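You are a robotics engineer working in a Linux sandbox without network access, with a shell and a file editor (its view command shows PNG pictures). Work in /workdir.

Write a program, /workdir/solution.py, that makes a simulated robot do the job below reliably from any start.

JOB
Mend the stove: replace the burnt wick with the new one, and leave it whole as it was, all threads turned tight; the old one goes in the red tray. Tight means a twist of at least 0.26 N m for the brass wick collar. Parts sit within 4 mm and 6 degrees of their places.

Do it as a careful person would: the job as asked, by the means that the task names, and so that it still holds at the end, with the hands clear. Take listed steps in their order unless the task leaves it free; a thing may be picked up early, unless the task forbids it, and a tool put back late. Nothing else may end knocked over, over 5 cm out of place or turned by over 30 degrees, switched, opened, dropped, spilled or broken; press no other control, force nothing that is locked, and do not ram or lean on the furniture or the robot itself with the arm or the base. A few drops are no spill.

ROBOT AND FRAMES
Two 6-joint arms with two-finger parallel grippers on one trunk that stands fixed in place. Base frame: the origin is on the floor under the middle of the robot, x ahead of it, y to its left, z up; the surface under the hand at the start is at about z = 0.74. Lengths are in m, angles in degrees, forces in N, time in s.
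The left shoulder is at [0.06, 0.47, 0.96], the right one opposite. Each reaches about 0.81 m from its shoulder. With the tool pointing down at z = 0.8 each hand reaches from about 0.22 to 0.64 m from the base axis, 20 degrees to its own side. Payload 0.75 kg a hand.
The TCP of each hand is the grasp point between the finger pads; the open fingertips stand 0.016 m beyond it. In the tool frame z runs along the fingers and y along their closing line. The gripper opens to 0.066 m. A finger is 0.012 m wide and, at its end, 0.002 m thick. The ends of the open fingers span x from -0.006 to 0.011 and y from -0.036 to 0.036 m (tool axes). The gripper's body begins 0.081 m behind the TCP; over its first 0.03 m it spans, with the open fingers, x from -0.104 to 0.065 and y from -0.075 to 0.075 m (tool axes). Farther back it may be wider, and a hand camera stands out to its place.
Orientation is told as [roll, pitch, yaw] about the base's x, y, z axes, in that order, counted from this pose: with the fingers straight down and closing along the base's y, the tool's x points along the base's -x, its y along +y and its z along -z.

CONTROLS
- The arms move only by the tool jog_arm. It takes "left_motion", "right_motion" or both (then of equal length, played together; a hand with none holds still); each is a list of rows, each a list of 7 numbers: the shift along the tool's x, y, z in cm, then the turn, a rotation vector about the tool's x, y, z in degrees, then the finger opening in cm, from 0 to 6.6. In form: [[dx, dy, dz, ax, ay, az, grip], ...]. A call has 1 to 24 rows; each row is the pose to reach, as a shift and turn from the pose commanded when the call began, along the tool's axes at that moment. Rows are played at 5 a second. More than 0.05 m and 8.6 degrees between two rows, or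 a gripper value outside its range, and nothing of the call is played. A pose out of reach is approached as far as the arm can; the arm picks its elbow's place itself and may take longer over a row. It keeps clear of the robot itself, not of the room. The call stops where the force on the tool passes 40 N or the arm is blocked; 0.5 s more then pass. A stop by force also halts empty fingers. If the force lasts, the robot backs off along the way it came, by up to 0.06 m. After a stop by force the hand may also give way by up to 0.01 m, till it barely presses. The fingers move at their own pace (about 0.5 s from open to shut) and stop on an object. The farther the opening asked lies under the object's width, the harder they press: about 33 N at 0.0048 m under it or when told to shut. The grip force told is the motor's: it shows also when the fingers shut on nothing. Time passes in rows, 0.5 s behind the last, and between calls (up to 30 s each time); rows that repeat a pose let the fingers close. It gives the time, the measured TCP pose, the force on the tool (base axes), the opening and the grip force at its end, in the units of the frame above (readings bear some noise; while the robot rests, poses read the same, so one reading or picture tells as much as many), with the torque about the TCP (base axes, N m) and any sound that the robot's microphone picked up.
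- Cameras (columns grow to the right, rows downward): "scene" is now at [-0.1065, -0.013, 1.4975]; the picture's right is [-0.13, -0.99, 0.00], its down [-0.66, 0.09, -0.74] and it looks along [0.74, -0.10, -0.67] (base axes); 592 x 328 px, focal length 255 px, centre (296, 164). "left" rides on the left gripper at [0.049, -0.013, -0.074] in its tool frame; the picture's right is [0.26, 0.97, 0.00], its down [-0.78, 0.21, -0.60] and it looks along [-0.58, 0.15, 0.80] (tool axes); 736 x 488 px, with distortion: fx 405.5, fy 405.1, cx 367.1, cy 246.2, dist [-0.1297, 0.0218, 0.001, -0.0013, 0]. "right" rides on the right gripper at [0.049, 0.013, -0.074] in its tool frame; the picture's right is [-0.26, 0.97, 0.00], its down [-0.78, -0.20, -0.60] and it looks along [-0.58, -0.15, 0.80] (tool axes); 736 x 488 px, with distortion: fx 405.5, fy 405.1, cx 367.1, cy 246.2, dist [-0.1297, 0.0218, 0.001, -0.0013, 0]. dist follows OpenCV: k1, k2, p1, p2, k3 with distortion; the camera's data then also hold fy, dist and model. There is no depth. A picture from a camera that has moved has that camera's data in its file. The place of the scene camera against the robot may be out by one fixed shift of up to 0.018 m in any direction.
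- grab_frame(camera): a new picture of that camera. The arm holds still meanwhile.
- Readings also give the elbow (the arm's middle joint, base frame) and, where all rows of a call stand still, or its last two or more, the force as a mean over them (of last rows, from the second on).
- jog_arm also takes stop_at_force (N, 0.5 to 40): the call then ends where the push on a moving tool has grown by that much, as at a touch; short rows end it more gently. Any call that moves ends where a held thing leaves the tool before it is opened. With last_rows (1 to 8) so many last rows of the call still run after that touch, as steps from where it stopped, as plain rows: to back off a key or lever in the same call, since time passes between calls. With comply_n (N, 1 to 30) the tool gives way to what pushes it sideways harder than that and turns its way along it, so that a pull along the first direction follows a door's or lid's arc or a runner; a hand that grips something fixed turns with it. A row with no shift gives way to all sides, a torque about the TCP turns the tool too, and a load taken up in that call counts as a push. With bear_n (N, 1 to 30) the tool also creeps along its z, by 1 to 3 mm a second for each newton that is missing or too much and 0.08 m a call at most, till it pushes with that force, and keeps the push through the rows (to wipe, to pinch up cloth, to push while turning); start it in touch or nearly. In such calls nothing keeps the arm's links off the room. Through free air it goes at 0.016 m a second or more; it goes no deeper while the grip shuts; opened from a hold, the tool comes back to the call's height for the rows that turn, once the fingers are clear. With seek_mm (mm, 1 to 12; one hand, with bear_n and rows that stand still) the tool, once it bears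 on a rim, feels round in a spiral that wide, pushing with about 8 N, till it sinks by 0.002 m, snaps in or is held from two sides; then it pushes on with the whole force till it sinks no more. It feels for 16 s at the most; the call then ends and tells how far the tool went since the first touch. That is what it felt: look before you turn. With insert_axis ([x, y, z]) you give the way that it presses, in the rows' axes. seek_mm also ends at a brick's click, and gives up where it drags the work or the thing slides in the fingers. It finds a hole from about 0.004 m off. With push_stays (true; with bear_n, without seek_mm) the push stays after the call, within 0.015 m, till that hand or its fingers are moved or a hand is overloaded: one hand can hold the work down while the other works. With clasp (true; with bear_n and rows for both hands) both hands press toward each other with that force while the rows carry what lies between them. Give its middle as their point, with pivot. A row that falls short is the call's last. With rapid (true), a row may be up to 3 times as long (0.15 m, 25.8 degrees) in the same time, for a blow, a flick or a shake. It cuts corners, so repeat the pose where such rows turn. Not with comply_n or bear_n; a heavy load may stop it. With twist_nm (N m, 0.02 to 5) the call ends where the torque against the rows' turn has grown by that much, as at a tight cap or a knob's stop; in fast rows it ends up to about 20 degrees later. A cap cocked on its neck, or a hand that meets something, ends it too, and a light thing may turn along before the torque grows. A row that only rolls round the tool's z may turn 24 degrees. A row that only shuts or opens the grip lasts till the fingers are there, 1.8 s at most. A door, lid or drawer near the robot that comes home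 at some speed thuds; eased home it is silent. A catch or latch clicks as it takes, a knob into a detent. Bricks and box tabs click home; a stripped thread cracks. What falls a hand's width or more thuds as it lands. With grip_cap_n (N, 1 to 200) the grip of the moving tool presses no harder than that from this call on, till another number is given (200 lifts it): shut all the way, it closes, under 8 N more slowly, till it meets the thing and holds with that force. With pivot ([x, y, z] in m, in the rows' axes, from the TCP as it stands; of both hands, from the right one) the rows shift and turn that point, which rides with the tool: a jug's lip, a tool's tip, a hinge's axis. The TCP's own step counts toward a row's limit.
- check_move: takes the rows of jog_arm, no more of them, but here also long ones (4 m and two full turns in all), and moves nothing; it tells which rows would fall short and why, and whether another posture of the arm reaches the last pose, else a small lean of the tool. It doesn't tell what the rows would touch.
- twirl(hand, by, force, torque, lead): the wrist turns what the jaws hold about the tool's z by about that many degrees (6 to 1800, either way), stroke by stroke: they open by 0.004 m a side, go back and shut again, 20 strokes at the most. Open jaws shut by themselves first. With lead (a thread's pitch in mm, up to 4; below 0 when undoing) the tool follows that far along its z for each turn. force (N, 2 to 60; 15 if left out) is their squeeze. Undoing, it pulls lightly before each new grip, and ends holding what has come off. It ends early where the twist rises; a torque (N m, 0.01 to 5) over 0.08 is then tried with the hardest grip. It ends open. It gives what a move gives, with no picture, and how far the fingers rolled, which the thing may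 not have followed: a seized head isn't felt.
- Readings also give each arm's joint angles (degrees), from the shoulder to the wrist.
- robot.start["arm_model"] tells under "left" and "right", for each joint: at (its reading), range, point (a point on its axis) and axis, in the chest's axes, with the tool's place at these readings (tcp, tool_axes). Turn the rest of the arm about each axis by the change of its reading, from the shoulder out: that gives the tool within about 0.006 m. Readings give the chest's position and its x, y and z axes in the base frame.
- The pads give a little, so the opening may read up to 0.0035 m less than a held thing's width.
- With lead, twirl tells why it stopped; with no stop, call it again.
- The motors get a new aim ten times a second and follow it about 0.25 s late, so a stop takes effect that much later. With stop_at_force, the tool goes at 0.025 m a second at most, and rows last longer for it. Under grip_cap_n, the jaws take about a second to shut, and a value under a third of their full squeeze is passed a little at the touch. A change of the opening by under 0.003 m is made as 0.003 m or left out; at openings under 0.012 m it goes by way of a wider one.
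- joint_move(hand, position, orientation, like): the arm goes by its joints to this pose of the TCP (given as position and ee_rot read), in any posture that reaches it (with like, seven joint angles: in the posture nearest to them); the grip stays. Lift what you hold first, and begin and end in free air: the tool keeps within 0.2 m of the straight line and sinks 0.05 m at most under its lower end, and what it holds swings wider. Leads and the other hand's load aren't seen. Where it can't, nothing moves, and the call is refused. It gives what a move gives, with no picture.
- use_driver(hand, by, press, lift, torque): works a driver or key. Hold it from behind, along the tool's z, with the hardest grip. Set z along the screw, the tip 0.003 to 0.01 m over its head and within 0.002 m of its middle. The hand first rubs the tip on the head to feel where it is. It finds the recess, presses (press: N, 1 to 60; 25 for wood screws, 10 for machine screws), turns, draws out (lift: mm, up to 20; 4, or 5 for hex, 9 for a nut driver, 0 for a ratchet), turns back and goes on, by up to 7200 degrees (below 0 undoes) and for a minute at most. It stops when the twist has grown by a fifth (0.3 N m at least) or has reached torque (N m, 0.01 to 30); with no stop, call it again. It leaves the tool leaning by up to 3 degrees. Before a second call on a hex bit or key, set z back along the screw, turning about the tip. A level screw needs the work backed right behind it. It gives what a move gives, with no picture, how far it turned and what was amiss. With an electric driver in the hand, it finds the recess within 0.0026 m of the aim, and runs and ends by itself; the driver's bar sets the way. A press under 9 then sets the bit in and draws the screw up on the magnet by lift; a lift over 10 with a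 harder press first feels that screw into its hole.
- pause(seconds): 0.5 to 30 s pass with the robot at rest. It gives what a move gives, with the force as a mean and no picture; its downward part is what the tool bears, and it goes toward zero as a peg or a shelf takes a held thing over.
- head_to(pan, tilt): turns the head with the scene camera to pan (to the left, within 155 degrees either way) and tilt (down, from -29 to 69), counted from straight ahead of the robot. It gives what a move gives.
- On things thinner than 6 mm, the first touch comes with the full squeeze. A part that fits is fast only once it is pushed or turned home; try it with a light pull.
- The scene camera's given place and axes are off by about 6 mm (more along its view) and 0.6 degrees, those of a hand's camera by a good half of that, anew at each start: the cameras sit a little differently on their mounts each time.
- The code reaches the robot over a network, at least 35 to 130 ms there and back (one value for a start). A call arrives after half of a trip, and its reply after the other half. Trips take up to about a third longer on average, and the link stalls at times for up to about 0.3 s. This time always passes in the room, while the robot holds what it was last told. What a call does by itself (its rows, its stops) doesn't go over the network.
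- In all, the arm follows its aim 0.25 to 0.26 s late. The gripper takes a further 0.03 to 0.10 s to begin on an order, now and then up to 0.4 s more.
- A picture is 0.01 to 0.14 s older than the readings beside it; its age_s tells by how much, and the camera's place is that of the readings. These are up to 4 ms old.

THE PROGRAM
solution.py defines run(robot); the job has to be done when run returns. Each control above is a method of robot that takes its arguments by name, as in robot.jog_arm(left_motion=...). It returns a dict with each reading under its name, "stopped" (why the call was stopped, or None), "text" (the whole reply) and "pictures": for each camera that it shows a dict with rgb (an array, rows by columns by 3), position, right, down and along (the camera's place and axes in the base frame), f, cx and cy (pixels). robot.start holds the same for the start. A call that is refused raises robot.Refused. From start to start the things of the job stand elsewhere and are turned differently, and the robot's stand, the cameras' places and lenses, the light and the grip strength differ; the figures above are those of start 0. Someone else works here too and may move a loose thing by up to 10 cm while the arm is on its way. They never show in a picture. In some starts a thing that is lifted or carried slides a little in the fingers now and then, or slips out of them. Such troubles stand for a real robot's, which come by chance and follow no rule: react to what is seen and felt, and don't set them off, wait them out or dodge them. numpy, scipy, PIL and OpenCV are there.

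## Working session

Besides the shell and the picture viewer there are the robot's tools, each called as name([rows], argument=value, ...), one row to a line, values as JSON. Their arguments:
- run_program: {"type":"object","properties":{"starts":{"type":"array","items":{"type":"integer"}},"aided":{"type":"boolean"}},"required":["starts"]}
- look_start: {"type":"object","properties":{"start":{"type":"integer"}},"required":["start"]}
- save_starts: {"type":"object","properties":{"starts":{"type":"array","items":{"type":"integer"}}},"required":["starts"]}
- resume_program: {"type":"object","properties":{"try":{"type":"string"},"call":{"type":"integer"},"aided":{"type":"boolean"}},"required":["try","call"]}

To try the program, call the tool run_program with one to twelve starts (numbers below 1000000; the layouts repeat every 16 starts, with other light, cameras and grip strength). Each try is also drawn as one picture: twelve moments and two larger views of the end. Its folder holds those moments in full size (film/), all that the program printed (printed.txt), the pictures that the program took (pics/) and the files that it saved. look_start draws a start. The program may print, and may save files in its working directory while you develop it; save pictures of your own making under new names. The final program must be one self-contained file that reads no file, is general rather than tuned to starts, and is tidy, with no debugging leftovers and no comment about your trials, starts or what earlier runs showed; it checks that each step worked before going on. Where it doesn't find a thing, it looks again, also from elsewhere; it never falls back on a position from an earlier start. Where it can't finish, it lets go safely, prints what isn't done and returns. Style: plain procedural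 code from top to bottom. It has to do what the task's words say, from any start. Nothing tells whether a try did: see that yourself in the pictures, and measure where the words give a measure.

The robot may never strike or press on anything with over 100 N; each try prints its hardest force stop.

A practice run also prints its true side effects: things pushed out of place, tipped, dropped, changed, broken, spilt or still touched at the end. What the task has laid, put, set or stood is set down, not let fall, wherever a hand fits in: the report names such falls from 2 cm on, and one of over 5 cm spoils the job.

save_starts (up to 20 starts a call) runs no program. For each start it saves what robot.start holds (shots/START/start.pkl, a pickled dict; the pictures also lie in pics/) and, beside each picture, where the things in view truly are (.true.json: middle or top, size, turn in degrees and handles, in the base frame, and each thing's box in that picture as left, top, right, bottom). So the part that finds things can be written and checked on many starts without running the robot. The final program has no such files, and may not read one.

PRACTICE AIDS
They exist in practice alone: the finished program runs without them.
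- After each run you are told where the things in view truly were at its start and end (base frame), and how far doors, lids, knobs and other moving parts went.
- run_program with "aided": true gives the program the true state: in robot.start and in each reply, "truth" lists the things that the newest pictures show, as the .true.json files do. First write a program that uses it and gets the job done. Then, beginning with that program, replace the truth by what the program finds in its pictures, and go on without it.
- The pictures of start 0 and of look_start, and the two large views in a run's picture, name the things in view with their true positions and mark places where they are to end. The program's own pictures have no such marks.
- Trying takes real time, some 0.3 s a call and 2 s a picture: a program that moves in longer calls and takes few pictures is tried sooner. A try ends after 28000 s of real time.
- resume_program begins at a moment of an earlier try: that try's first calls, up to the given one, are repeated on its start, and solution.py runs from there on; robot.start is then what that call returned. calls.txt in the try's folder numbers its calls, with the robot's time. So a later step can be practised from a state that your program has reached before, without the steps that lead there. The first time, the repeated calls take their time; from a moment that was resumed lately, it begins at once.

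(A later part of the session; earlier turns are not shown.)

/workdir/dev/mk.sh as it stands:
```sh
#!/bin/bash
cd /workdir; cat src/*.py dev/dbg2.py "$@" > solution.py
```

```bash
cd /workdir && sed -n 1,75p src/60_see.py; cat dev/sim.py; cat dev/lib.py
```

```text
# ---------------------------------------------------------------- looking

SEEN = 0.35     # the share of a model's edges that must match for the thing to count as seen


def finger_cover(gap):
    """Solids, in the tool's frame, that take in all of the fingers that the hand camera can see."""
    wedge = [(9, -1, 17), (-3, -1, 17), (9, 2.7, 17), (-3, 2.7, 17), (-21, -1, -70), (-21, 30, -70),
             (20.5, 27, -40), (20.5, -1, -40), (19.5, 30, -70)]
    knuckle = [(x, y, z) for x, z in ((18, -34), (25, -38), (28.5, -45), (27, -53), (18, -70), (5, -70))
               for y in (2, 27)]
    return both_fingers(wedge, 'unknown', gap) + both_fingers(knuckle, 'unknown', gap)


def both_fingers(corners, colour, gap):
    return [hull([(x, side * y, z) for x, y, z in corners], colour, pose((0, side * gap / 2, 0))) for side in (1, -1)]


def look(arm):
    """A picture of the hand camera, with its pose and what hides parts of it."""
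    view = prepare(world.robot.grab_frame(camera=arm.name)['pictures'][arm.name])
    view.update(pose=tool(arm) @ arm.mount, cover=moved(inv(arm.mount), finger_cover(arm.gap)))
    return view


def look_from_head(pan, tilt):
    for arm in world.arms.values():
        if not arm.held:
            go_to_rest(arm)
    call('head_to', pan=pan, tilt=tilt)
    picture = world.robot.grab_frame(camera='scene')['pictures']['scene']
    return dict(prepare(picture), pose=pose(world.head_error) @ camera_pose(picture), cover=[])


def viewing_pose(arm, target, distance, lean=0, turn=0, spin=0):
    """A pose within reach, as near as may be to the one asked for, from which the hand camera faces target."""
    for scale in (1, 0.85, 1.2, 0.7, 1.45):
        for more in (0, 10, 20, 30):
            axes = hand_pose((0, 0, 0), heading_to(arm, target) + turn, lean + more, spin)
            camera = axes @ arm.mount
            goal = pose(target - scale * distance * camera[:3, 2] - camera[:3, 3]) @ axes
            if reachable(arm, goal) and shortfall(arm, posture(arm, goal), obstacles(), CLEARANCE) < 0:
                return goal
    return None


def look_at(arm, target, distance, **way):
    arm.opening = OPEN
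    goal = viewing_pose(arm, target, distance, **way)
    if goal is None:
        raise Trouble(f'the {arm.name} hand cannot get a view of {np.round(target, 2)}')
    take_turn(arm)
    travel(arm, goal)
    return look(arm)


def seen_from(view, frame, solids, others):
    """Solids at frame, all that may hide them, and the way up, in the camera's frame."""
    camera = inv(view['pose'])
    return moved(camera @ frame, solids), view['cover'] + moved(camera, others), camera[:3, 2]


def locate(view, solids, frame, free, others=(), tries=3):
    """Fits solids that lie near frame; `free` are twists in the base frame. Gives the fit, with the new frame."""
    camera = inv(view['pose'])
    spins = free[:, 3:] @ camera[:3, :3].T
    twists = np.c_[free[:, :3] @ camera[:3, :3].T + np.cross(camera[:3, 3], spins), spins]
    result = fit(view, *seen_from(view, frame, solids, others), twists, (camera @ frame)[:3, 3], tries)
    result['frame'] = view['pose'] @ result['motion'] @ camera @ frame
    return result


def surroundings(without):
    """The solids, in the base frame, of all known things but these."""
    return [solid for thing in world.things if root(thing).known and thing not in without
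"""Kinematic dry run: perfect arm, perception stubbed with the true places."""
import sys,pickle,os,glob,json,numpy as np
from scipy.spatial.transform import Rotation
s=int(sys.argv[1]);os.makedirs(f'/tmp/mock/{s}',exist_ok=True);os.chdir(f'/tmp/mock/{s}');os.system('rm -rf *.txt s v')
exec(compile(open('/workdir/solution.py').read(),'solution.py','exec'))
start=pickle.load(open(f'/workdir/shots/{s}/start.pkl','rb'))
T={x['name']:x for x in json.load(open(glob.glob(f'/workdir/shots/{s}/**/*scene*.true.json',recursive=True)[0]))['things']}
class Robot:
    class Refused(Exception): pass
    def __init__(s): s.start=start;s.t=0;s.gap={'left':0.066,'right':0.066};s.rows=0
    def __getattr__(s,k):
        def f(**kw):
            r=dict(stopped=None,text='',pictures=start['pictures'])
            for h,a in world.arms.items():
                rows=kw.get(h+'_motion');ang=a.aim.copy()
                if rows:
                    s.t+=0.65+0.2*len(rows);R=np.array([[0]*7]+rows)
                    assert len(rows)<=24
                    for x,y in zip(R,R[1:]):
                        d=(Rotation.from_rotvec(x[3:6],degrees=True).inv()*Rotation.from_rotvec(y[3:6],degrees=True)).magnitude()*57.3
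                        assert norm(x[:3]-y[:3])<5 and d<(24 if not y[:5].any() else 8.6),(x,y)
                    if not R[:,:5].any() and R[:,5].any(): ang[5]-=a.side*R[-1,5]
                    s.gap[h]=a.opening/100 if a.opening else DBG.width
                    if a.held and DBG.floor is not None and tool_at(a,ang)[2,3]<DBG.floor: ang=angles_for(a,raised(tool_at(a,ang),DBG.floor-tool_at(a,ang)[2,3]),ang)
                F=forward(a.chain,ang)[0];q=np.zeros(7);q[a.chain['real']]=ang
                r.update({h+'_position':F[:3,3],h+'_ee_rot':Rotation.from_matrix(F[:3,:3]@DOWN).as_euler('xyz',degrees=True),h+'_joint angles':q,h+'_finger_gap':s.gap[h],h+'_force':[0,0,0],h+'_ft_torque':[0,0,0]})
            r['time_s']=s.t
            if 'twist_nm' in kw and (kw['twist_nm']>0.2 or DBG.strokes>7): r['stopped']='twist'
            return r
        return f
DBG.floor=None;DBG.strokes=0
def survey():
    for a in world.arms.values(): go_to_rest(a)
    for th,n in((world.tank,'stove chimney'),(world.tray,'stove scrap'),(world.new_wick,'new wick')):
        shift_pile(th,pose([*T[n].get('centre',T[n].get('top'))[:2],0.74]));th.known=True
def look(arm): DBG.n+=1;return dict(pose=tool(arm)@arm.mount)
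def calibrate_mount(arm): look_at(arm,free_spot(0.1,[arm],(0.45,arm.side*0.3)).frame[:3,3],0.22)
def sight_stove(view,first): return world.tank.frame
def observe(*a): return True
def observe_held(*a): return True
_take=take
def take(arm,part):
    DBG.width=part.width;_take(arm,part)
_gc=grip_collar
def grip_collar(arm,w):
    _gc(arm,w);DBG.strokes+=1;h=np.clip(collar_height()-np.sign(w)*0.0018,0,0.006)-collar_height();arm.grip=raised(arm.grip,-h)
_lower=lower
def lower(arm,goal,entry):
    DBG.floor=(goal@arm.grip)[2,3];r=_lower(arm,goal,entry);DBG.floor=None;return r
run(Robot());print(s,'t',round(DBG.t),'calls',DBG.calls,'looks',DBG.n,'cpu',round(time.process_time()),[l.strip().split('->')[1] for l in open('dbg.txt') if 'plan_carry' in l and 'wick' in l])
import glob,pickle,time,sys,json
for _f in sorted(glob.glob('/workdir/src/[1-8]*.py')): exec(compile(open(_f).read(),_f,'exec'))
np.set_printoptions(precision=4,suppress=True,linewidth=170)
def overlay(view,solids,frame=np.eye(4),others=(),img=None,scale=1,col=(255,0,255),gamma=0.7,gap=4):
    if img is None: img=cv2.resize((255*(view['rgb']/255)**gamma).astype('uint8'),None,fx=scale,fy=scale,interpolation=cv2.INTER_CUBIC)
    if solids:
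        pts,n,st=visible_edges(view,*seen_from(view,frame,solids,list(others)),gap)
        for u in project(view,pts): cv2.circle(img,tuple(np.round(((u+0.5)*scale-0.5)*16).astype(int)),12,col,-1,cv2.LINE_AA,4)
    return img
def sheet(imgs,out='/workdir/pics/m.png',cols=2):
    h=max(i.shape[0] for i in imgs);w=max(i.shape[1] for i in imgs);rows=(len(imgs)+cols-1)//cols
    W=np.zeros((h*rows,w*cols,3),'uint8')
    for k,i in enumerate(imgs): W[(k//cols)*h:(k//cols)*h+i.shape[0],(k%cols)*w:(k%cols)*w+i.shape[1]]=i
    cv2.imwrite(out,W[...,::-1])
def fmt(T): return f"{(T[:3,3]*1000).round(1)} {turn_of(T).round(1)}"
```

```bash
cd /workdir && export OMP_NUM_THREADS=1 OPENBLAS_NUM_THREADS=1 && bash dev/mk.sh && (for s in 1 3 7 11; do timeout 250 python3 dev/sim.py $s 2>&1 | tail -3; done & for s in 2 4 12 15; do timeout 250 python3 dev/sim.py $s 2>&1 | tail -3; done; wait)
```

```text
2 t 547 calls 215 looks 60 cpu 3 [' left lean 20', ' left lean 10', ' left lean 0']
1 t 548 calls 215 looks 60 cpu 3 [' left lean 10', ' left lean 20', ' left lean 0']
3 t 548 calls 215 looks 60 cpu 3 [' left lean 30', ' left lean 10', ' left lean 0']
4 t 600 calls 234 looks 67 cpu 4 [' None', ' left lean 10', ' right lean 38', ' left lean 10', ' left lean 0']
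7 t 547 calls 215 looks 60 cpu 3 [' left lean 38', ' left lean 10', ' left lean 0']
12 t 601 calls 233 looks 67 cpu 3 [' left lean 38', ' None', ' right lean 10', ' left lean 10', ' left lean 0']
11 t 599 calls 232 looks 67 cpu 4 [' None', ' left lean 10', ' right lean 10', ' left lean 10', ' left lean 0']
15 t 554 calls 217 looks 60 cpu 3 [' left lean 10', ' left lean 45', ' left lean 0']
```

run_program(starts=[1,0,7,15], aided=true)

```text
start 1: the program ran to its end; ended at 825 s after 409 calls; force stops 0; side effects: none; picture: runs/017_start1/film.png
truly, at the start (base frame, m): new wick middle [0.537, 0.062, 0.763], turned 105.0 degrees; flame spreader middle [0.55, 0.25, 0.86], turned -90.0 degrees; burner cone middle [0.55, 0.25, 0.844], turned -90.0 degrees; stove chimney middle [0.55, 0.25, 0.85], turned -90.0 degrees; stove top plate middle [0.55, 0.25, 0.902], turned -90.0 degrees; iron pan rest middle [0.55, 0.25, 0.913], turned -90.0 degrees; stove scrap top [0.359, -0.046, 0.744], turned -51.0 degrees; red tray middle [0.359, -0.046, 0.755], turned -51.0 degrees; paraffin stove tank middle [0.539, 0.251, 0.799], turned -90.0 degrees
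truly, at the end (base frame, m): flame spreader middle [0.552, 0.251, 0.86], turned -90.0 degrees; burner cone middle [0.553, 0.252, 0.844], turned -90.0 degrees; stove chimney middle [0.554, 0.251, 0.85], turned -95.0 degrees; stove top plate middle [0.555, 0.25, 0.902], turned -87.0 degrees; iron pan rest middle [0.555, 0.25, 0.913], turned -93.0 degrees; burnt wick middle [0.36, -0.049, 0.767], turned -131.0 degrees; stove scrap top [0.36, -0.048, 0.744], turned -51.0 degrees; paraffin stove tank middle [0.541, 0.253, 0.799], turned -92.0 degrees

start 0: the program ran to its end; ended at 1199 s after 577 calls; force stops 0; side effects: none; picture: runs/017_start0/film.png
truly, at the start (base frame, m): new wick middle [0.382, 0.047, 0.763], turned -6.0 degrees; flame spreader middle [0.55, 0.15, 0.86], turned -90.0 degrees; burner cone middle [0.55, 0.15, 0.844], turned -90.0 degrees; stove chimney middle [0.55, 0.15, 0.85], turned -90.0 degrees; stove top plate middle [0.55, 0.15, 0.902], turned -90.0 degrees; iron pan rest middle [0.55, 0.15, 0.913], turned -90.0 degrees; stove scrap top [0.544, -0.225, 0.744], turned -123.0 degrees; red tray middle [0.544, -0.225, 0.755], turned -123.0 degrees; paraffin stove tank middle [0.538, 0.151, 0.799], turned -90.0 degrees
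truly, at the end (base frame, m): flame spreader middle [0.551, 0.152, 0.86], turned -90.0 degrees; stove chimney middle [0.552, 0.153, 0.85], turned -89.0 degrees; stove top plate middle [0.553, 0.152, 0.902], turned -86.0 degrees; iron pan rest middle [0.554, 0.153, 0.913], turned -90.0 degrees; burnt wick middle [0.546, -0.225, 0.767], turned -149.0 degrees; stove scrap top [0.547, -0.223, 0.744], turned -123.0 degrees; red tray middle [0.547, -0.223, 0.755], turned -123.0 degrees
Trying again: the pan rest is not where it was.
Trying again: the pan rest is not where it was.
Trying again: the pan rest is not where it was.
Trying again: the pan rest is not where it was.
Trying again: the pan rest did not stay where it was set.
Stopped: the pan rest is nowhere to be found.

start 7: the program ran to its end; ended at 900 s after 445 calls; force stops 0; side effects: none; picture: runs/017_start7/film.png
truly, at the start (base frame, m): new wick middle [0.387, 0.021, 0.763], turned 65.0 degrees; burner cone middle [0.55, 0.25, 0.844], turned -90.0 degrees; stove chimney middle [0.55, 0.25, 0.85], turned -90.0 degrees; stove top plate middle [0.55, 0.25, 0.902], turned -90.0 degrees; iron pan rest middle [0.55, 0.25, 0.913], turned -90.0 degrees; stove scrap top [0.575, -0.007, 0.744], turned 57.0 degrees; paraffin stove tank middle [0.538, 0.251, 0.799], turned -90.0 degrees; red tray middle [0.575, -0.007, 0.755], turned 57.0 degrees
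truly, at the end (base frame, m): flame spreader middle [0.551, 0.251, 0.86], turned -89.0 degrees; burner cone middle [0.552, 0.252, 0.844], turned -89.0 degrees; stove chimney middle [0.552, 0.252, 0.85], turned -91.0 degrees; stove top plate middle [0.553, 0.253, 0.902], turned -91.0 degrees; iron pan rest middle [0.553, 0.252, 0.913], turned -92.0 degrees; burnt wick middle [0.581, -0.012, 0.767], turned -111.0 degrees; stove scrap top [0.578, -0.01, 0.744], turned 57.0 degrees; paraffin stove tank middle [0.54, 0.253, 0.799], turned -92.0 degrees
Trying again: the pan rest is not where it was.
Trying again: the pan rest is not where it was.
Trying again: the pan rest is not where it was.
Trying again: the pan rest is not where it was.
Trying again: the pan rest is not where it was.

start 15: the program ran to its end; ended at 95 s after 41 calls; force stops 0; side effects: none; picture: runs/017_start15/film.png
truly, at the start (base frame, m): new wick middle [0.612, 0.061, 0.763], turned -50.0 degrees; flame spreader middle [0.6, 0.25, 0.86], turned -90.0 degrees; burner cone middle [0.6, 0.25, 0.844], turned -90.0 degrees; stove chimney middle [0.6, 0.25, 0.85], turned -90.0 degrees; stove top plate middle [0.6, 0.25, 0.902], turned -90.0 degrees; iron pan rest middle [0.6, 0.25, 0.913], turned -90.0 degrees; stove scrap top [0.388, 0.103, 0.744], turned 79.0 degrees; red tray middle [0.388, 0.103, 0.755], turned 79.0 degrees; paraffin stove tank middle [0.589, 0.251, 0.799], turned -90.0 degrees
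truly, at the end (base frame, m): new wick middle [0.612, 0.061, 0.763], turned -50.0 degrees; flame spreader middle [0.6, 0.25, 0.86], turned -90.0 degrees; burner cone middle [0.6, 0.25, 0.844], turned -90.0 degrees; stove chimney middle [0.6, 0.25, 0.85], turned -90.0 degrees; stove top plate middle [0.6, 0.25, 0.902], turned -90.0 degrees; iron pan rest middle [0.6, 0.25, 0.913], turned -90.0 degrees; stove scrap top [0.388, 0.103, 0.744], turned 79.0 degrees; paraffin stove tank middle [0.589, 0.251, 0.799], turned -90.0 degrees
Trying again: the pan rest is not where it was.
Trying again: the pan rest is not where it was.
Trying again: the pan rest is not where it was.
Trying again: the pan rest is not where it was.
Trying again: the pan rest is not where it was.
Trying again: the pan rest is not where it was.
Stopped: the pan rest could not be set on the table.
```

View /workdir/runs/017_start1/film.png

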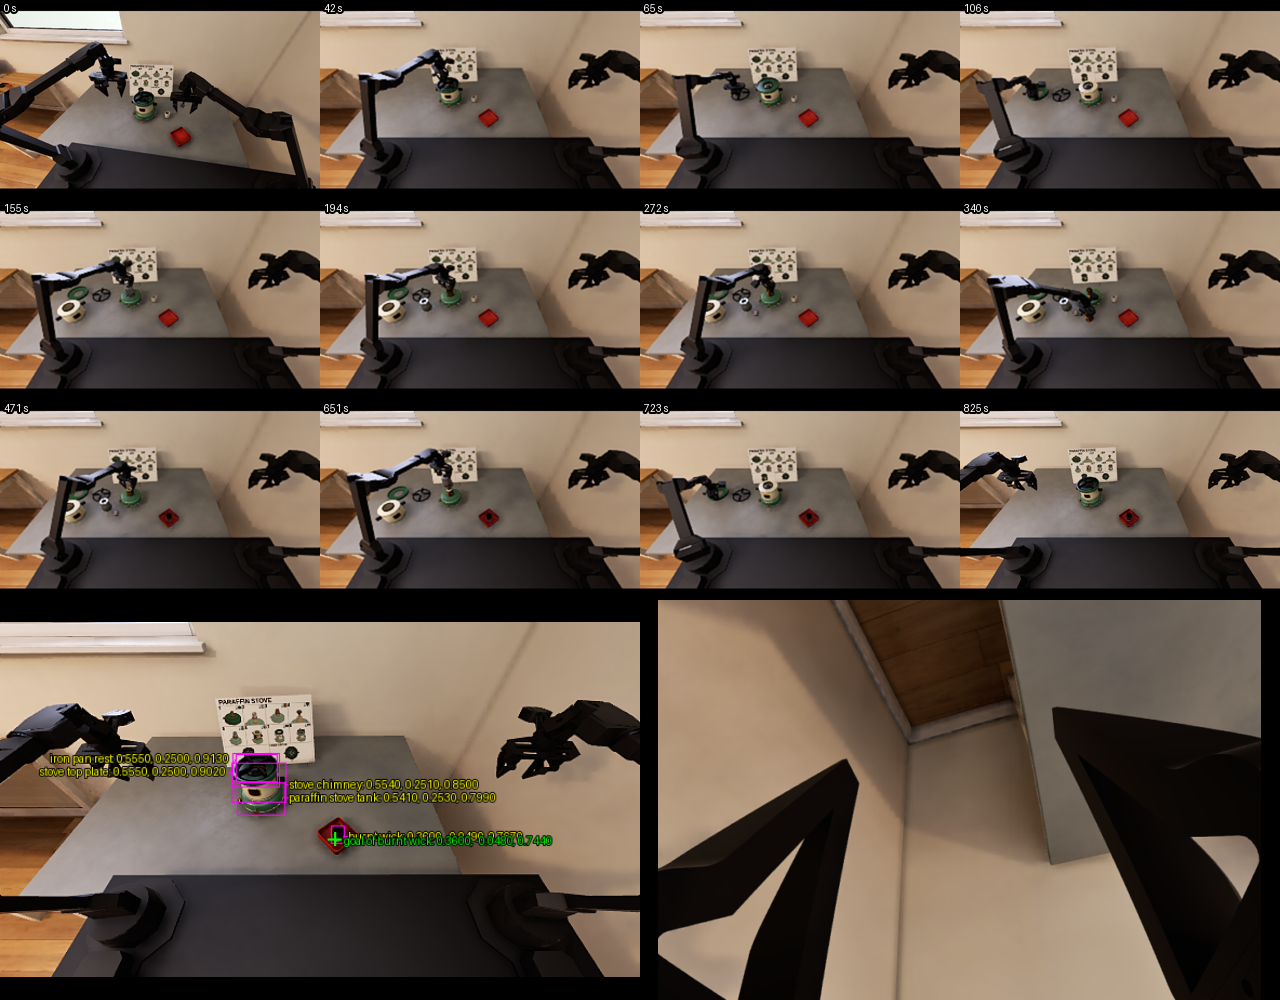

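```bash
cd /workdir; ls runs/017_start1; wc runs/017_start*/dbg.txt; cut -c1-210 runs/017_start1/dbg.txt | head -150
```

```text
calls.txt
dbg.txt
film
film.png
pics
printed.txt
s
solution.py
v
   878  13294  85294 runs/017_start0/dbg.txt
   571   9006  57572 runs/017_start1/dbg.txt
   119   1825  10589 runs/017_start15/dbg.txt
   662  10410  65838 runs/017_start7/dbg.txt
  2230  34535 219293 total
survey() [call 0 t 0 real 0]
  travel(left,.) ->  calls 1 p=[ 361.3  499.6 1051.5] err=[ 1.2 -0.4  1.6] 0.2deg F=[0.5 0.8 1.3] Tz=0.04 gap=65.9 q6=-6.6
  travel(right,.) ->  calls 1 p=[ 358.8 -500.1 1049.3] err=[-1.1 -0.1 -0.6] 0.3deg F=[-1.   0.3 -1.7] Tz=0.06 gap=65.9 q6=-7.0
  look 1 scene call 4
  search(.,tank,.,0.75) -> ['sh 0.52 li 0.63 n 70 [568. 246. 741.] tilt 0 yaw -0', 'sh 0.52 li 0.61 n 69 [569. 247. 740.] tilt 0 yaw 0', 'sh 0.52 li 0.44 n 70 [569. 248. 740.] tilt 0 yaw 0']
  search(.,red tray,.,0.75) -> ['sh 0.76 li 0.78 n 15 [370. -59. 740.] tilt 0 yaw 43', 'sh 0.75 li 0.68 n 15 [368. -59. 740.] tilt 0 yaw 43', 'sh 0.61 li 0.72 n 12 [370. -56. 740.] tilt 0 yaw 31']
  search(.,new wick,.,0.75) -> ['sh 0.48 li 0.80 n 21 [554.  54. 741.] tilt 0 yaw 0', 'sh 0.45 li 0.67 n 20 [557.  54. 741.] tilt 0 yaw -0']
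free_spot(0.1,.,.) -> [0.37   0.4159 0.74  ]
travel(left,.) ->  calls 1 p=[290.1 409.6 843.4] err=[0.6 0.4 1.1] 0.2deg F=[0.6 0.  0.3] Tz=-0.02 gap=65.9 q6=4.6
look 2 left call 6
calibrate_mount(left) -> [ 48.  -12.3 -78.9] [-31.2 -24.   72.2]
travel(left,.) ->  calls 1 p=[427.  197.7 982.3] err=[-1.2 -0.5 -0.8] 0.3deg F=[ 0.3 -1.2 -0.4] Tz=0.03 gap=65.9 q6=47.4
look 3 left call 8
sight_stove(.,{'first': True}) -> sh 0.69 n 450 moved [ 0.2  0.1 -0.1] [ 0.  -0.  -0.2] at [568.3 245.9 740.6] tilt 0.1 truth d=[ 29.  -5. -27.] tilt 0 yaw -90.0
solve_calibration(left,.,.,0.0) -> miss 0.15 off [-0.   -0.04 -0.04  1.43 -1.41  0.33] shift [-0.7  6.9  0.6] stove [555.2 248.5 739.3] [ 0.  0. -2.] mount [-0.   0.  -0.1] [-0. -0. -0.]
travel(left,.) ->  calls 1 p=[ 445.2  262.5 1011. ] err=[-0.3  0.3 -4.2] 0.6deg F=[-3.4  1.8 -2.2] Tz=0.0 gap=65.9 q6=4.4
look 4 left call 10
sight_stove(.,{'first': False}) -> sh 0.70 n 471 moved [-0. -0.  0.] [-0.  0. -0.] at [555.2 248.5 739.3] tilt 0.0 truth d=[ 16.  -3. -28.] tilt 0 yaw -90.0
solve_calibration(left,.,.,0.0) -> miss 0.21 off [-0.    0.03 -0.03  1.25 -1.42  1.66] shift [-1.7  6.4  1.3] stove [552.8 250.7 739.4] [ 0.   0.  -0.7] mount [ 0.  -0.  -0.5] [ 0.1  0.  -0. ]
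travel(left,.) ->  calls 1 p=[389.5 287.7 956.2] err=[ 0.5 -0.5  0.9] 0.2deg F=[-0.3  0.2  0.5] Tz=0.05 gap=65.9 q6=6.6
look 5 left call 12
sight_stove(.,{'first': False}) -> sh 0.70 n 455 moved [-0.  0.  0.] [0. 0. 0.] at [552.8 250.7 739.4] tilt 0.0 truth d=[ 14.  -0. -28.] tilt 0 yaw -90.0
solve_calibration(left,.,.,0.0) -> miss 0.23 off [-0.   -0.2  -0.08  1.22 -1.09  1.86] shift [-1.2  5.4 -1. ] stove [552.4 251.  739.4] [ 0.   0.  -0.4] mount [ 0.  -0.  -0.6] [ 0.  0. -0.]
travel(left,.) ->  calls 1 p=[442.7 345.5 984.2] err=[-1.4  0.5 -3. ] 0.5deg F=[-0.6 -0.2 -1.3] Tz=0.04 gap=65.9 q6=-40.7
look 6 left call 14
sight_stove(.,{'first': False}) -> sh 0.71 n 479 moved [-0.  0.  0.] [-0.  0. -0.] at [552.4 251.  739.4] tilt 0.0 truth d=[ 13.  -0. -28.] tilt 0 yaw -90.0
solve_calibration(left,.,.,0.0) -> miss 0.26 off [ 0.   -0.15 -0.11  1.17 -1.07  1.83] shift [-1.7  5.2 -1. ] stove [551.9 250.5 739.5] [ 0.   0.  -0.5] mount [ 0.  -0.  -0.9] [ 0.  -0.1 -0.1]
travel(left,.) ->  calls 1 p=[513.8 389.3 984.2] err=[-1.2 -0.5 -2.4] 0.3deg F=[ 0.8 -1.   0. ] Tz=0.04 gap=65.9 q6=-98.0
look 7 left call 16
sight_stove(.,{'first': False}) -> sh 0.72 n 442 moved [-0.  0.  0.] [0. 0. 0.] at [551.9 250.5 739.5] tilt 0.0 truth d=[ 13.  -1. -28.] tilt 0 yaw -90.0
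solve_calibration(left,.,.,0.0) -> miss 0.30 off [-0.   -0.12 -0.12  1.2  -1.06  1.98] shift [-2.   5.1 -1.1] stove [551.4 250.5 739.5] [ 0.   0.  -0.3] mount [-0.  -0.1 -1.1] [-0.  -0.1 -0.1]
free_spot(0.023,.,.,.) -> [0.39   0.3405 0.7395]
free_spot(0.029,.,.,.) -> [0.36   0.2405 0.7395]
free_spot(0.04,.,.,.) -> [0.46   0.4305 0.7395]
free_spot(0.102,.,.,.) -> [0.4    0.6505 0.7395]
free_spot(0.082,.,.,.) -> [0.62   0.7305 0.7395]
free_spot(0.075,.,.,.) -> [0.6    0.5205 0.7395]
bring(pan rest,table) [call 16 t 37 real 49]
  plan_carry(pan rest,table) -> left lean 0
  pick_up(left,pan rest,.) [call 16 t 37 real 49]
    travel(left,.) ->  calls 1 p=[529.9 272.  956. ] err=[-1.1  0.8 -2.4] 0.5deg F=[-4.7  1.7 -2.7] Tz=-0.05 gap=30.0 q6=-24.0
    look 8 left call 18
    observe(.,tank,.,.,.) -> True sh 0.54 n 249 moved [-0.5 -0.4  0.4] [-0.1  0.  -0.6] at [550.8 250.  739.9] tilt 0.1 truth d=[ 12.  -1. -28.] tilt 0 yaw -90.0
    observe(.,pan rest,.,.) -> True sh 0.38 n 83 moved [ 0.5  0.  -0.4] [-0.3  0.2  0.4] at [551.3 250.2 898.5] tilt 0.4 truth d=[ 1.  0. -0.] tilt 0 yaw -90.0
    move(left,.,.) ->  calls 1 p=[530.4 269.4 920.4] err=[-0.7 -1.6 -3.1] 0.4deg F=[ 4.9 -2.6  1. ] Tz=0.06 gap=30.0 q6=-24.2
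    settle(left,0.0013) ->  calls 5 p=[530.3 269.4 923.1] err=[-0.8 -1.6 -0.4] 0.3deg F=[ 0.   1.  -1.2] Tz=-0.02 gap=30.0 q6=-24.3
    set_fingers(left,0.0,200.0) ->  calls 1 p=[530.9 270.5 923. ] err=[-0.2 -0.6 -0.5] 0.3deg F=[0.  0.1 0.7] Tz=-0.02 gap=7.8 q6=-24.3
    lift_off(left) [call 25 t 56 real 73]
      move(left,.,.,{'step': 0.007}) ->  calls 1 p=[529.  272.2 950.1] err=[-2.1  1.1 -7.1] 1.1deg F=[ 0.  -1.  -4.5] Tz=-0.01 gap=7.8 q6=-24.3
      settle(left,0.005) ->  calls 1 p=[531.2 270.9 956.8] err=[ 0.1 -0.2 -0.3] 0.2deg F=[-1.3  0.2 -4.2] Tz=0.03 gap=7.8 q6=-24.3
  set_down(left,table) [call 27 t 60 real 84]
    travel(left,.) ->  calls 1 p=[571.  518.2 784.8] err=[-0.5  0.9  0.8] 0.1deg F=[-2.4 -1.5 -4.4] Tz=0.0 gap=7.8 q6=-1.6
    look 9 left call 29
    observe_held(.,left) -> True sh 0.69 n 118 moved [-0.6 -0.6 -0.2] [ 0.2 -0.6 -0.5] at [599.  520.8 760.1] tilt 0.6 truth d=[4. 1. 0.] tilt 1 yaw -39.0
    lower(left,.,0.0) [call 29 t 65 real 94]
      move(left,.) ->  calls 1 p=[572.6 518.4 771.4] err=[0.4 0.7 0.9] 0.3deg F=[ 0.1 -0.3 -1.9] Tz=-0.01 gap=7.8 q6=-1.2
      settle(left,0.002) ->  calls 0 p=[572.6 518.4 771.4] err=[0.4 0.7 0.9] 0.3deg F=[ 0.1 -0.3 -1.9] Tz=-0.01 gap=7.8 q6=-1.2
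      move(left,.,{'step': 0.004}) ->  calls 1 p=[575.6 517.8 764.7] err=[3.4 0.1 5.3] 0.8deg F=[3.2 0.7 0.4] Tz=0.01 gap=7.8 q6=-0.9
    lower(left,.,0.0) -> True
    let_go(left) [call 31 t 70 real 102]
      set_fingers(left,3.0) ->  calls 1 p=[576.  517.9 763.8] err=[ 0.5  0.  -1. ] 0.3deg F=[3.  0.1 0.5] Tz=-0.04 gap=29.6 q6=-0.9
    move(left,.) ->  calls 1 p=[571.5 517.6 793.2] err=[-4.6 -0.3 -5.5] 1.0deg F=[-1.9 -0.2 -0.3] Tz=0.0 gap=29.6 q6=-1.0
    look 10 left call 35
    observe(.,pan rest,.,.) -> True sh 0.68 n 194 moved [ 0.3 -0.  -0.2] [-0.4  0.4 -0. ] at [603.8 520.6 739.9] tilt 0.5 truth d=[ 4.  1. -0.] tilt 0 yaw -39.0
  in_place pan rest table True [3.8 0.1 0.4] [-0.4 -0.1 50.5]
bring(top plate,table) [call 35 t 74 real 108]
  plan_carry(top plate,table) -> left lean 0
  pick_up(left,top plate,.) [call 35 t 74 real 108]
    travel(left,.) ->  calls 1 p=[478.9 279.6 949.8] err=[ 1.4 -0.2 -2.1] 0.2deg F=[ 3.  -1.4  0.5] Tz=0.0 gap=29.6 q6=-91.0
    look 11 left call 37
    observe(.,tank,.,.,.) -> True sh 0.56 n 151 moved [-1.9  1.9  0.7] [ 0.2 -0.1  1. ] at [548.9 252.  740.2] tilt 0.2 truth d=[ 10.   1. -27.] tilt 0 yaw -90.0
    observe(.,top plate,.,.) -> True sh 0.77 n 138 moved [-0.   0.   0.1] [ 0.2 -0.1  0. ] at [548.6 251.6 892.2] tilt 0.4 truth d=[1. 2. 0.] tilt 0 yaw -90.0
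    move(left,.,.) ->  calls 1 p=[473.5 278.8 915.2] err=[-1.3 -0.9 -2. ] 0.5deg F=[-2.   1.1 -0.5] Tz=-0.03 gap=29.6 q6=-89.6
    settle(left,0.0013) ->  calls 3 p=[474.5 280.1 917.3] err=[-0.2  0.3  0.1] 0.1deg F=[-1.9  0.9 -0.8] Tz=0.0 gap=29.6 q6=-89.8
    set_fingers(left,0.0,200.0) ->  calls 1 p=[474.3 280.  917.5] err=[-0.4  0.3  0.3] 0.1deg F=[-2.1  0.6  1. ] Tz=0.04 gap=4.9 q6=-89.8
    lift_off(left) [call 42 t 90 real 128]
      move(left,.,.,{'step': 0.007}) ->  calls 1 p=[473.1 280.7 945. ] err=[-1.7  1.  -4.4] 0.6deg F=[-0.8  1.  -3. ] Tz=-0.01 gap=4.9 q6=-89.8
      settle(left,0.005) ->  calls 1 p=[474.1 280.6 947.4] err=[-0.7  0.8 -2. ] 0.3deg F=[-0.6 -0.3 -3.7] Tz=-0.02 gap=4.9 q6=-89.8
  set_down(left,table) [call 44 t 94 real 136]
    travel(left,.) ->  calls 2 p=[549.4 694.1 785.4] err=[ 0.2 -0.2  0.6] 0.2deg F=[ 3.   1.5 -3.6] Tz=-0.03 gap=4.9 q6=-91.0
    look 12 left call 47
    observe_held(.,left) -> False sh 0.31 n 45 moved [ 0.6 -0.9 -8.6] [-0.7  2.1 -0.6] at [620.2 730.4 760.2] tilt 0.2 truth d=[5. 1. 3.] tilt 2 yaw -42.0
    lower(left,.,0.0) [call 47 t 101 real 146]
      move(left,.) ->  calls 1 p=[549.6 694.3 771.6] err=[0.3 0.  0.9] 0.2deg F=[-1.8 -0.8 -2.9] Tz=0.01 gap=4.9 q6=-91.2
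      settle(left,0.002) ->  calls 0 p=[549.6 694.3 771.6] err=[0.3 0.  0.9] 0.2deg F=[-1.8 -0.8 -2.9] Tz=0.01 gap=4.9 q6=-91.2
      move(left,.,{'step': 0.004}) ->  calls 1 p=[552.9 695.7 766.3] err=[3.7 1.5 6.5] 1.1deg F=[3.2 1.4 3.9] Tz=0.0 gap=4.9 q6=-91.2
    lower(left,.,0.0) -> True
    let_go(left) [call 49 t 106 real 153]
      set_fingers(left,3.0) ->  calls 1 p=[552.  695.2 766.1] err=[-0.9 -0.5 -0.2] 0.2deg F=[-2.6 -1.   1.2] Tz=-0.01 gap=30.0 q6=-91.2
    move(left,.) ->  calls 1 p=[549.3 694.9 795. ] err=[-2.8 -0.3 -6.1] 0.6deg F=[ 3.   1.7 -1. ] Tz=-0.04 gap=30.0 q6=-91.2
    look 13 left call 53
    observe(.,top plate,.,.) -> True sh 0.60 n 125 moved [-0.7 -1.1 -1.4] [-0.5  0.9 -0. ] at [623.3 730.8 741.1] tilt 0.0 truth d=[ 5. -0.  1.] tilt 0 yaw -42.0
  in_place top plate table True [3.3 0.3 1.6] [-0. -0. 48.]
bring(chimney,table) [call 53 t 110 real 159]
  plan_carry(chimney,table) -> left lean 0
  pick_up(left,chimney,.) [call 53 t 110 real 159]
    travel(left,.) ->  calls 1 p=[514.6 263.6 939.5] err=[-0.9  0.5 -4.6] 0.5deg F=[ 1.9 -0.4 -0.1] Tz=0.0 gap=30.0 q6=-91.2
    look 14 left call 55
    observe(.,tank,.,.,.) -> True sh 0.85 n 167 moved [ 0.5 -0.4  0.4] [-0.2 -0.3 -0.1] at [549.6 251.5 739.9] tilt 0.4 truth d=[ 10.   1. -28.] tilt 0 yaw -90.0
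    observe(.,chimney,.,.) -> True sh 0.86 n 143 moved [-0.1  0.   0.1] [ 0.   0.2 -0. ] at [549.1 251.7 796. ] tilt 0.2 truth d=[ 1.  1. -0.] tilt 0 yaw -90.0
    move(left,.,.) ->  calls 1 p=[517.2 263.  907.8] err=[ 1.6 -0.6 -1.1] 0.1deg F=[ 4.  -3.6  4.1] Tz=0.05 gap=30.2 q6=-91.4
    settle(left,0.0013) ->  calls 2 p=[516.  263.5 908.2] err=[ 0.4 -0.1 -0.7] 0.2deg F=[ 0.2 -0.9  2.1] Tz=0.05 gap=30.0 q6=-91.4
    set_fingers(left,0.0,200.0) ->  calls 1 p=[516.2 263.5 908.5] err=[ 0.6 -0.1 -0.4] 0.4deg F=[ 1.  -0.8  0.9] Tz=-0.03 gap=4.6 q6=-91.4
    lift_off(left) [call 59 t 124 real 181]
      move(left,.,.,{'step': 0.007}) ->  calls 1 p=[ 514.6  263.8 1011.2] err=[-1.   0.1 -7.4] 1.0deg F=[-3.8  2.1 -5.4] Tz=-0.01 gap=4.6 q6=-91.6
      settle(left,0.005) ->  calls 2 p=[ 515.5  262.4 1021. ] err=[-0.1 -1.3  2.4] 0.3deg F=[ 0.2  0.7 -3.3] Tz=-0.03 gap=4.6 q6=-91.2
  set_down(left,table) [call 62 t 132 real 196]
    travel(left,.) ->  calls 2 p=[371.7 632.9 877. ] err=[0.8 1.  4.9] 0.3deg F=[-1.   0.3 -3.9] Tz=-0.01 gap=4.6 q6=-90.3
    look 15 left call 65
    observe_held(.,left) -> True sh 0.87 n 105 moved [0.1 0.9 0.1] [ 0.2 -0.1  0.2] at [401.1 653.  764.6] tilt 0.4 truth d=[ 4.  2. -1.] tilt 0 yaw -36.0
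    lower(left,.,0.0) [call 65 t 139 real 208]
      move(left,.) ->  calls 1 p=[375.3 631.7 862.9] err=[4.4 0.4 4.8] 0.9deg F=[ 1.9  1.5 -3.2] Tz=-0.02 gap=4.6 q6=-90.5
      settle(left,0.002) ->  calls 1 p=[371.  631.3 859.5] err=[ 0.1 -0.1  1.4] 0.2deg F=[ 0.3  0.6 -2.5] Tz=0.03 gap=4.6 q6=-90.6
      move(left,.,{'step': 0.004}) ->  calls 1 p=[372.7 632.1 852.2] err=[1.8 0.7 5.1] 0.8deg F=[-0.7 -0.4  0.9] Tz=-0.05 gap=4.6 q6=-91.0
    lower(left,.,0.0) -> True
    let_go(left) [call 68 t 145 real 218]
      set_fingers(left,3.0) ->  calls 1 p=[373.  632.2 852.3] err=[0.4 0.1 0.1] 0.2deg F=[1.6 1.7 1.7] Tz=-0.01 gap=30.4 q6=-91.0
    move(left,.) ->  calls 1 p=[371.3 632.3 883.8] err=[-1.7  0.1 -3.5] 0.7deg F=[-0.7 -1.6 -1.1] Tz=0.0 gap=30.6 q6=-90.7
    look 16 left call 72
    observe(.,chimney,.,.) -> True sh 0.87 n 146 moved [-5.9 -3.7 -0.4] [-0.7  0.2 -0. ] at [397.1 647.6 739.7] tilt 0.6 truth d=[ 4.  2. -1.] tilt 0 yaw -37.0
  in_place chimney table True [-2.9 -2.9  0.2] [-0.5 -0.3 51.8]
bring(burner cone,table) [call 72 t 150 real 228]
  plan_carry(burner cone,table) -> left lean 15
  pick_up(left,burner cone,.) [call 72 t 150 real 228]
    travel(left,.) ->  calls 1 p=[550.1 251.9 913.2] err=[-1.4  1.1 -2.5] 0.4deg F=[ 0.3 -0.2 -0.5] Tz=0.01 gap=65.5 q6=-1.5
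    look 17 left call 74
    observe(.,tank,.,.,.) -> True sh 0.67 n 143 moved [ 0.7 -1.   1.9] [-0.1 -0.   0. ] at [550.4 250.4 741.4] tilt 0.1 truth d=[ 11.  -1. -26.] tilt 0 yaw -90.0
    observe(.,burner cone,.,.) -> True sh 0.64 n 102 moved [ 0.7  0.2 -0.4] [ 0.5 -0.7 -0. ] at [551.5 251.1 804.1] tilt 0.8 truth d=[1. 1. 1.] tilt 0 yaw -90.0
    move(left,.,.) ->  calls 1 p=[551.5 249.9 881.3] err=[-1.7  0.5 -0.6] 0.3deg F=[-3.6  1.1 -0.2] Tz=0.0 gap=65.5 q6=-1.0
    settle(left,0.0013) ->  calls 4 p=[553.9 249.2 881.7] err=[ 0.6 -0.2 -0.2] 0.3deg F=[-0.5  0.2  0.3] Tz=-0.01 gap=65.5 q6=-1.0
    set_fingers(left,0.0,20.0) ->  calls 1 p=[553.7 249.4 881.8] err=[ 0.4  0.  -0.1] 0.2deg F=[-0.5  0.  -0.1] Tz=-0.04 gap=57.4 q6=-0.9
    lift_off(left) [call 80 t 166 real 250]
      move(left,.,.,{'step': 0.007}) ->  calls 1 p=[551.8 249.  974.6] err=[-1.4 -0.3 -5.2] 0.8deg F=[-2.1  1.5 -2.3] Tz=0.04 gap=57.4 q6=-0.8
      settle(left,0.005) ->  calls 1 p=[553.9 247.8 979.2] err=[ 0.6 -1.6 -0.6] 0.3deg F=[ 2.3 -1.1 -1.7] Tz=-0.05 gap=57.4 q6=-1.1
  set_down(left,table) [call 82 t 173 real 261]
    travel(left,.) ->  calls 1 p=[465.5 430.4 840.4] err=[ 2.2 -0.   3.3] 0.5deg F=[ 0.5  0.2 -1.6] Tz=-0.03 gap=57.4 q6=-1.3
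    look 18 left call 84
    observe_held(.,left) -> True sh 0.78 n 133 moved [-0.  -0.6  0.9] [-0.8  0.5  0. ] at [462.4 429.6 763.6] tilt 0.7 truth d=[1. 1. 1.] tilt 0 yaw -72.0
    lower(left,.,0.0) [call 84 t 177 real 272]
      move(left,.) ->  calls 1 p=[468.3 429.1 826.5] err=[ 5.3 -1.4  4.2] 0.7deg F=[ 1.7  0.1 -1.6] Tz=-0.02 gap=57.4 q6=0.6
      settle(left,0.002) ->  calls 1 p=[462.8 431.5 821.9] err=[-0.2  1.  -0.5] 0.3deg F=[ 0.1  0.5 -0.7] Tz=0.03 gap=57.4 q6=0.6
      move(left,.,{'step': 0.004}) ->  calls 1 p=[466.1 430.9 817.6] err=[3.  0.4 6.2] 1.2deg F=[-1.1  0.1  4.1] Tz=-0.09 gap=57.4 q6=0.6
    lower(left,.,0.0) -> True
    let_go(left) [call 87 t 183 real 282]
      set_fingers(left,6.6) ->  calls 1 p=[465.3 431.2 817.7] err=[-0.7  0.3  0.1] 0.3deg F=[-2.7  0.4  0.1] Tz=0.0 gap=65.9 q6=0.6
    move(left,.) ->  calls 1 p=[462.2 430.6 849.1] err=[-3.1 -0.7 -3.6] 0.8deg F=[-3.1 -0.7 -1.7] Tz=0.0 gap=65.9 q6=0.3
    look 19 left call 91
    observe(.,burner cone,.,.) -> True sh 0.76 n 98 moved [-0.5 -0.3  0.4] [-0.5  1.1 -0. ] at [463.3 430.  741. ] tilt 0.7 truth d=[2. 0. 1.] tilt 0 yaw -71.0
  in_place burner cone table True [ 3.3 -0.6  1.6] [-0.7  0.  18.6]
bring(flame spreader,table) [call 91 t 188 real 289]
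```

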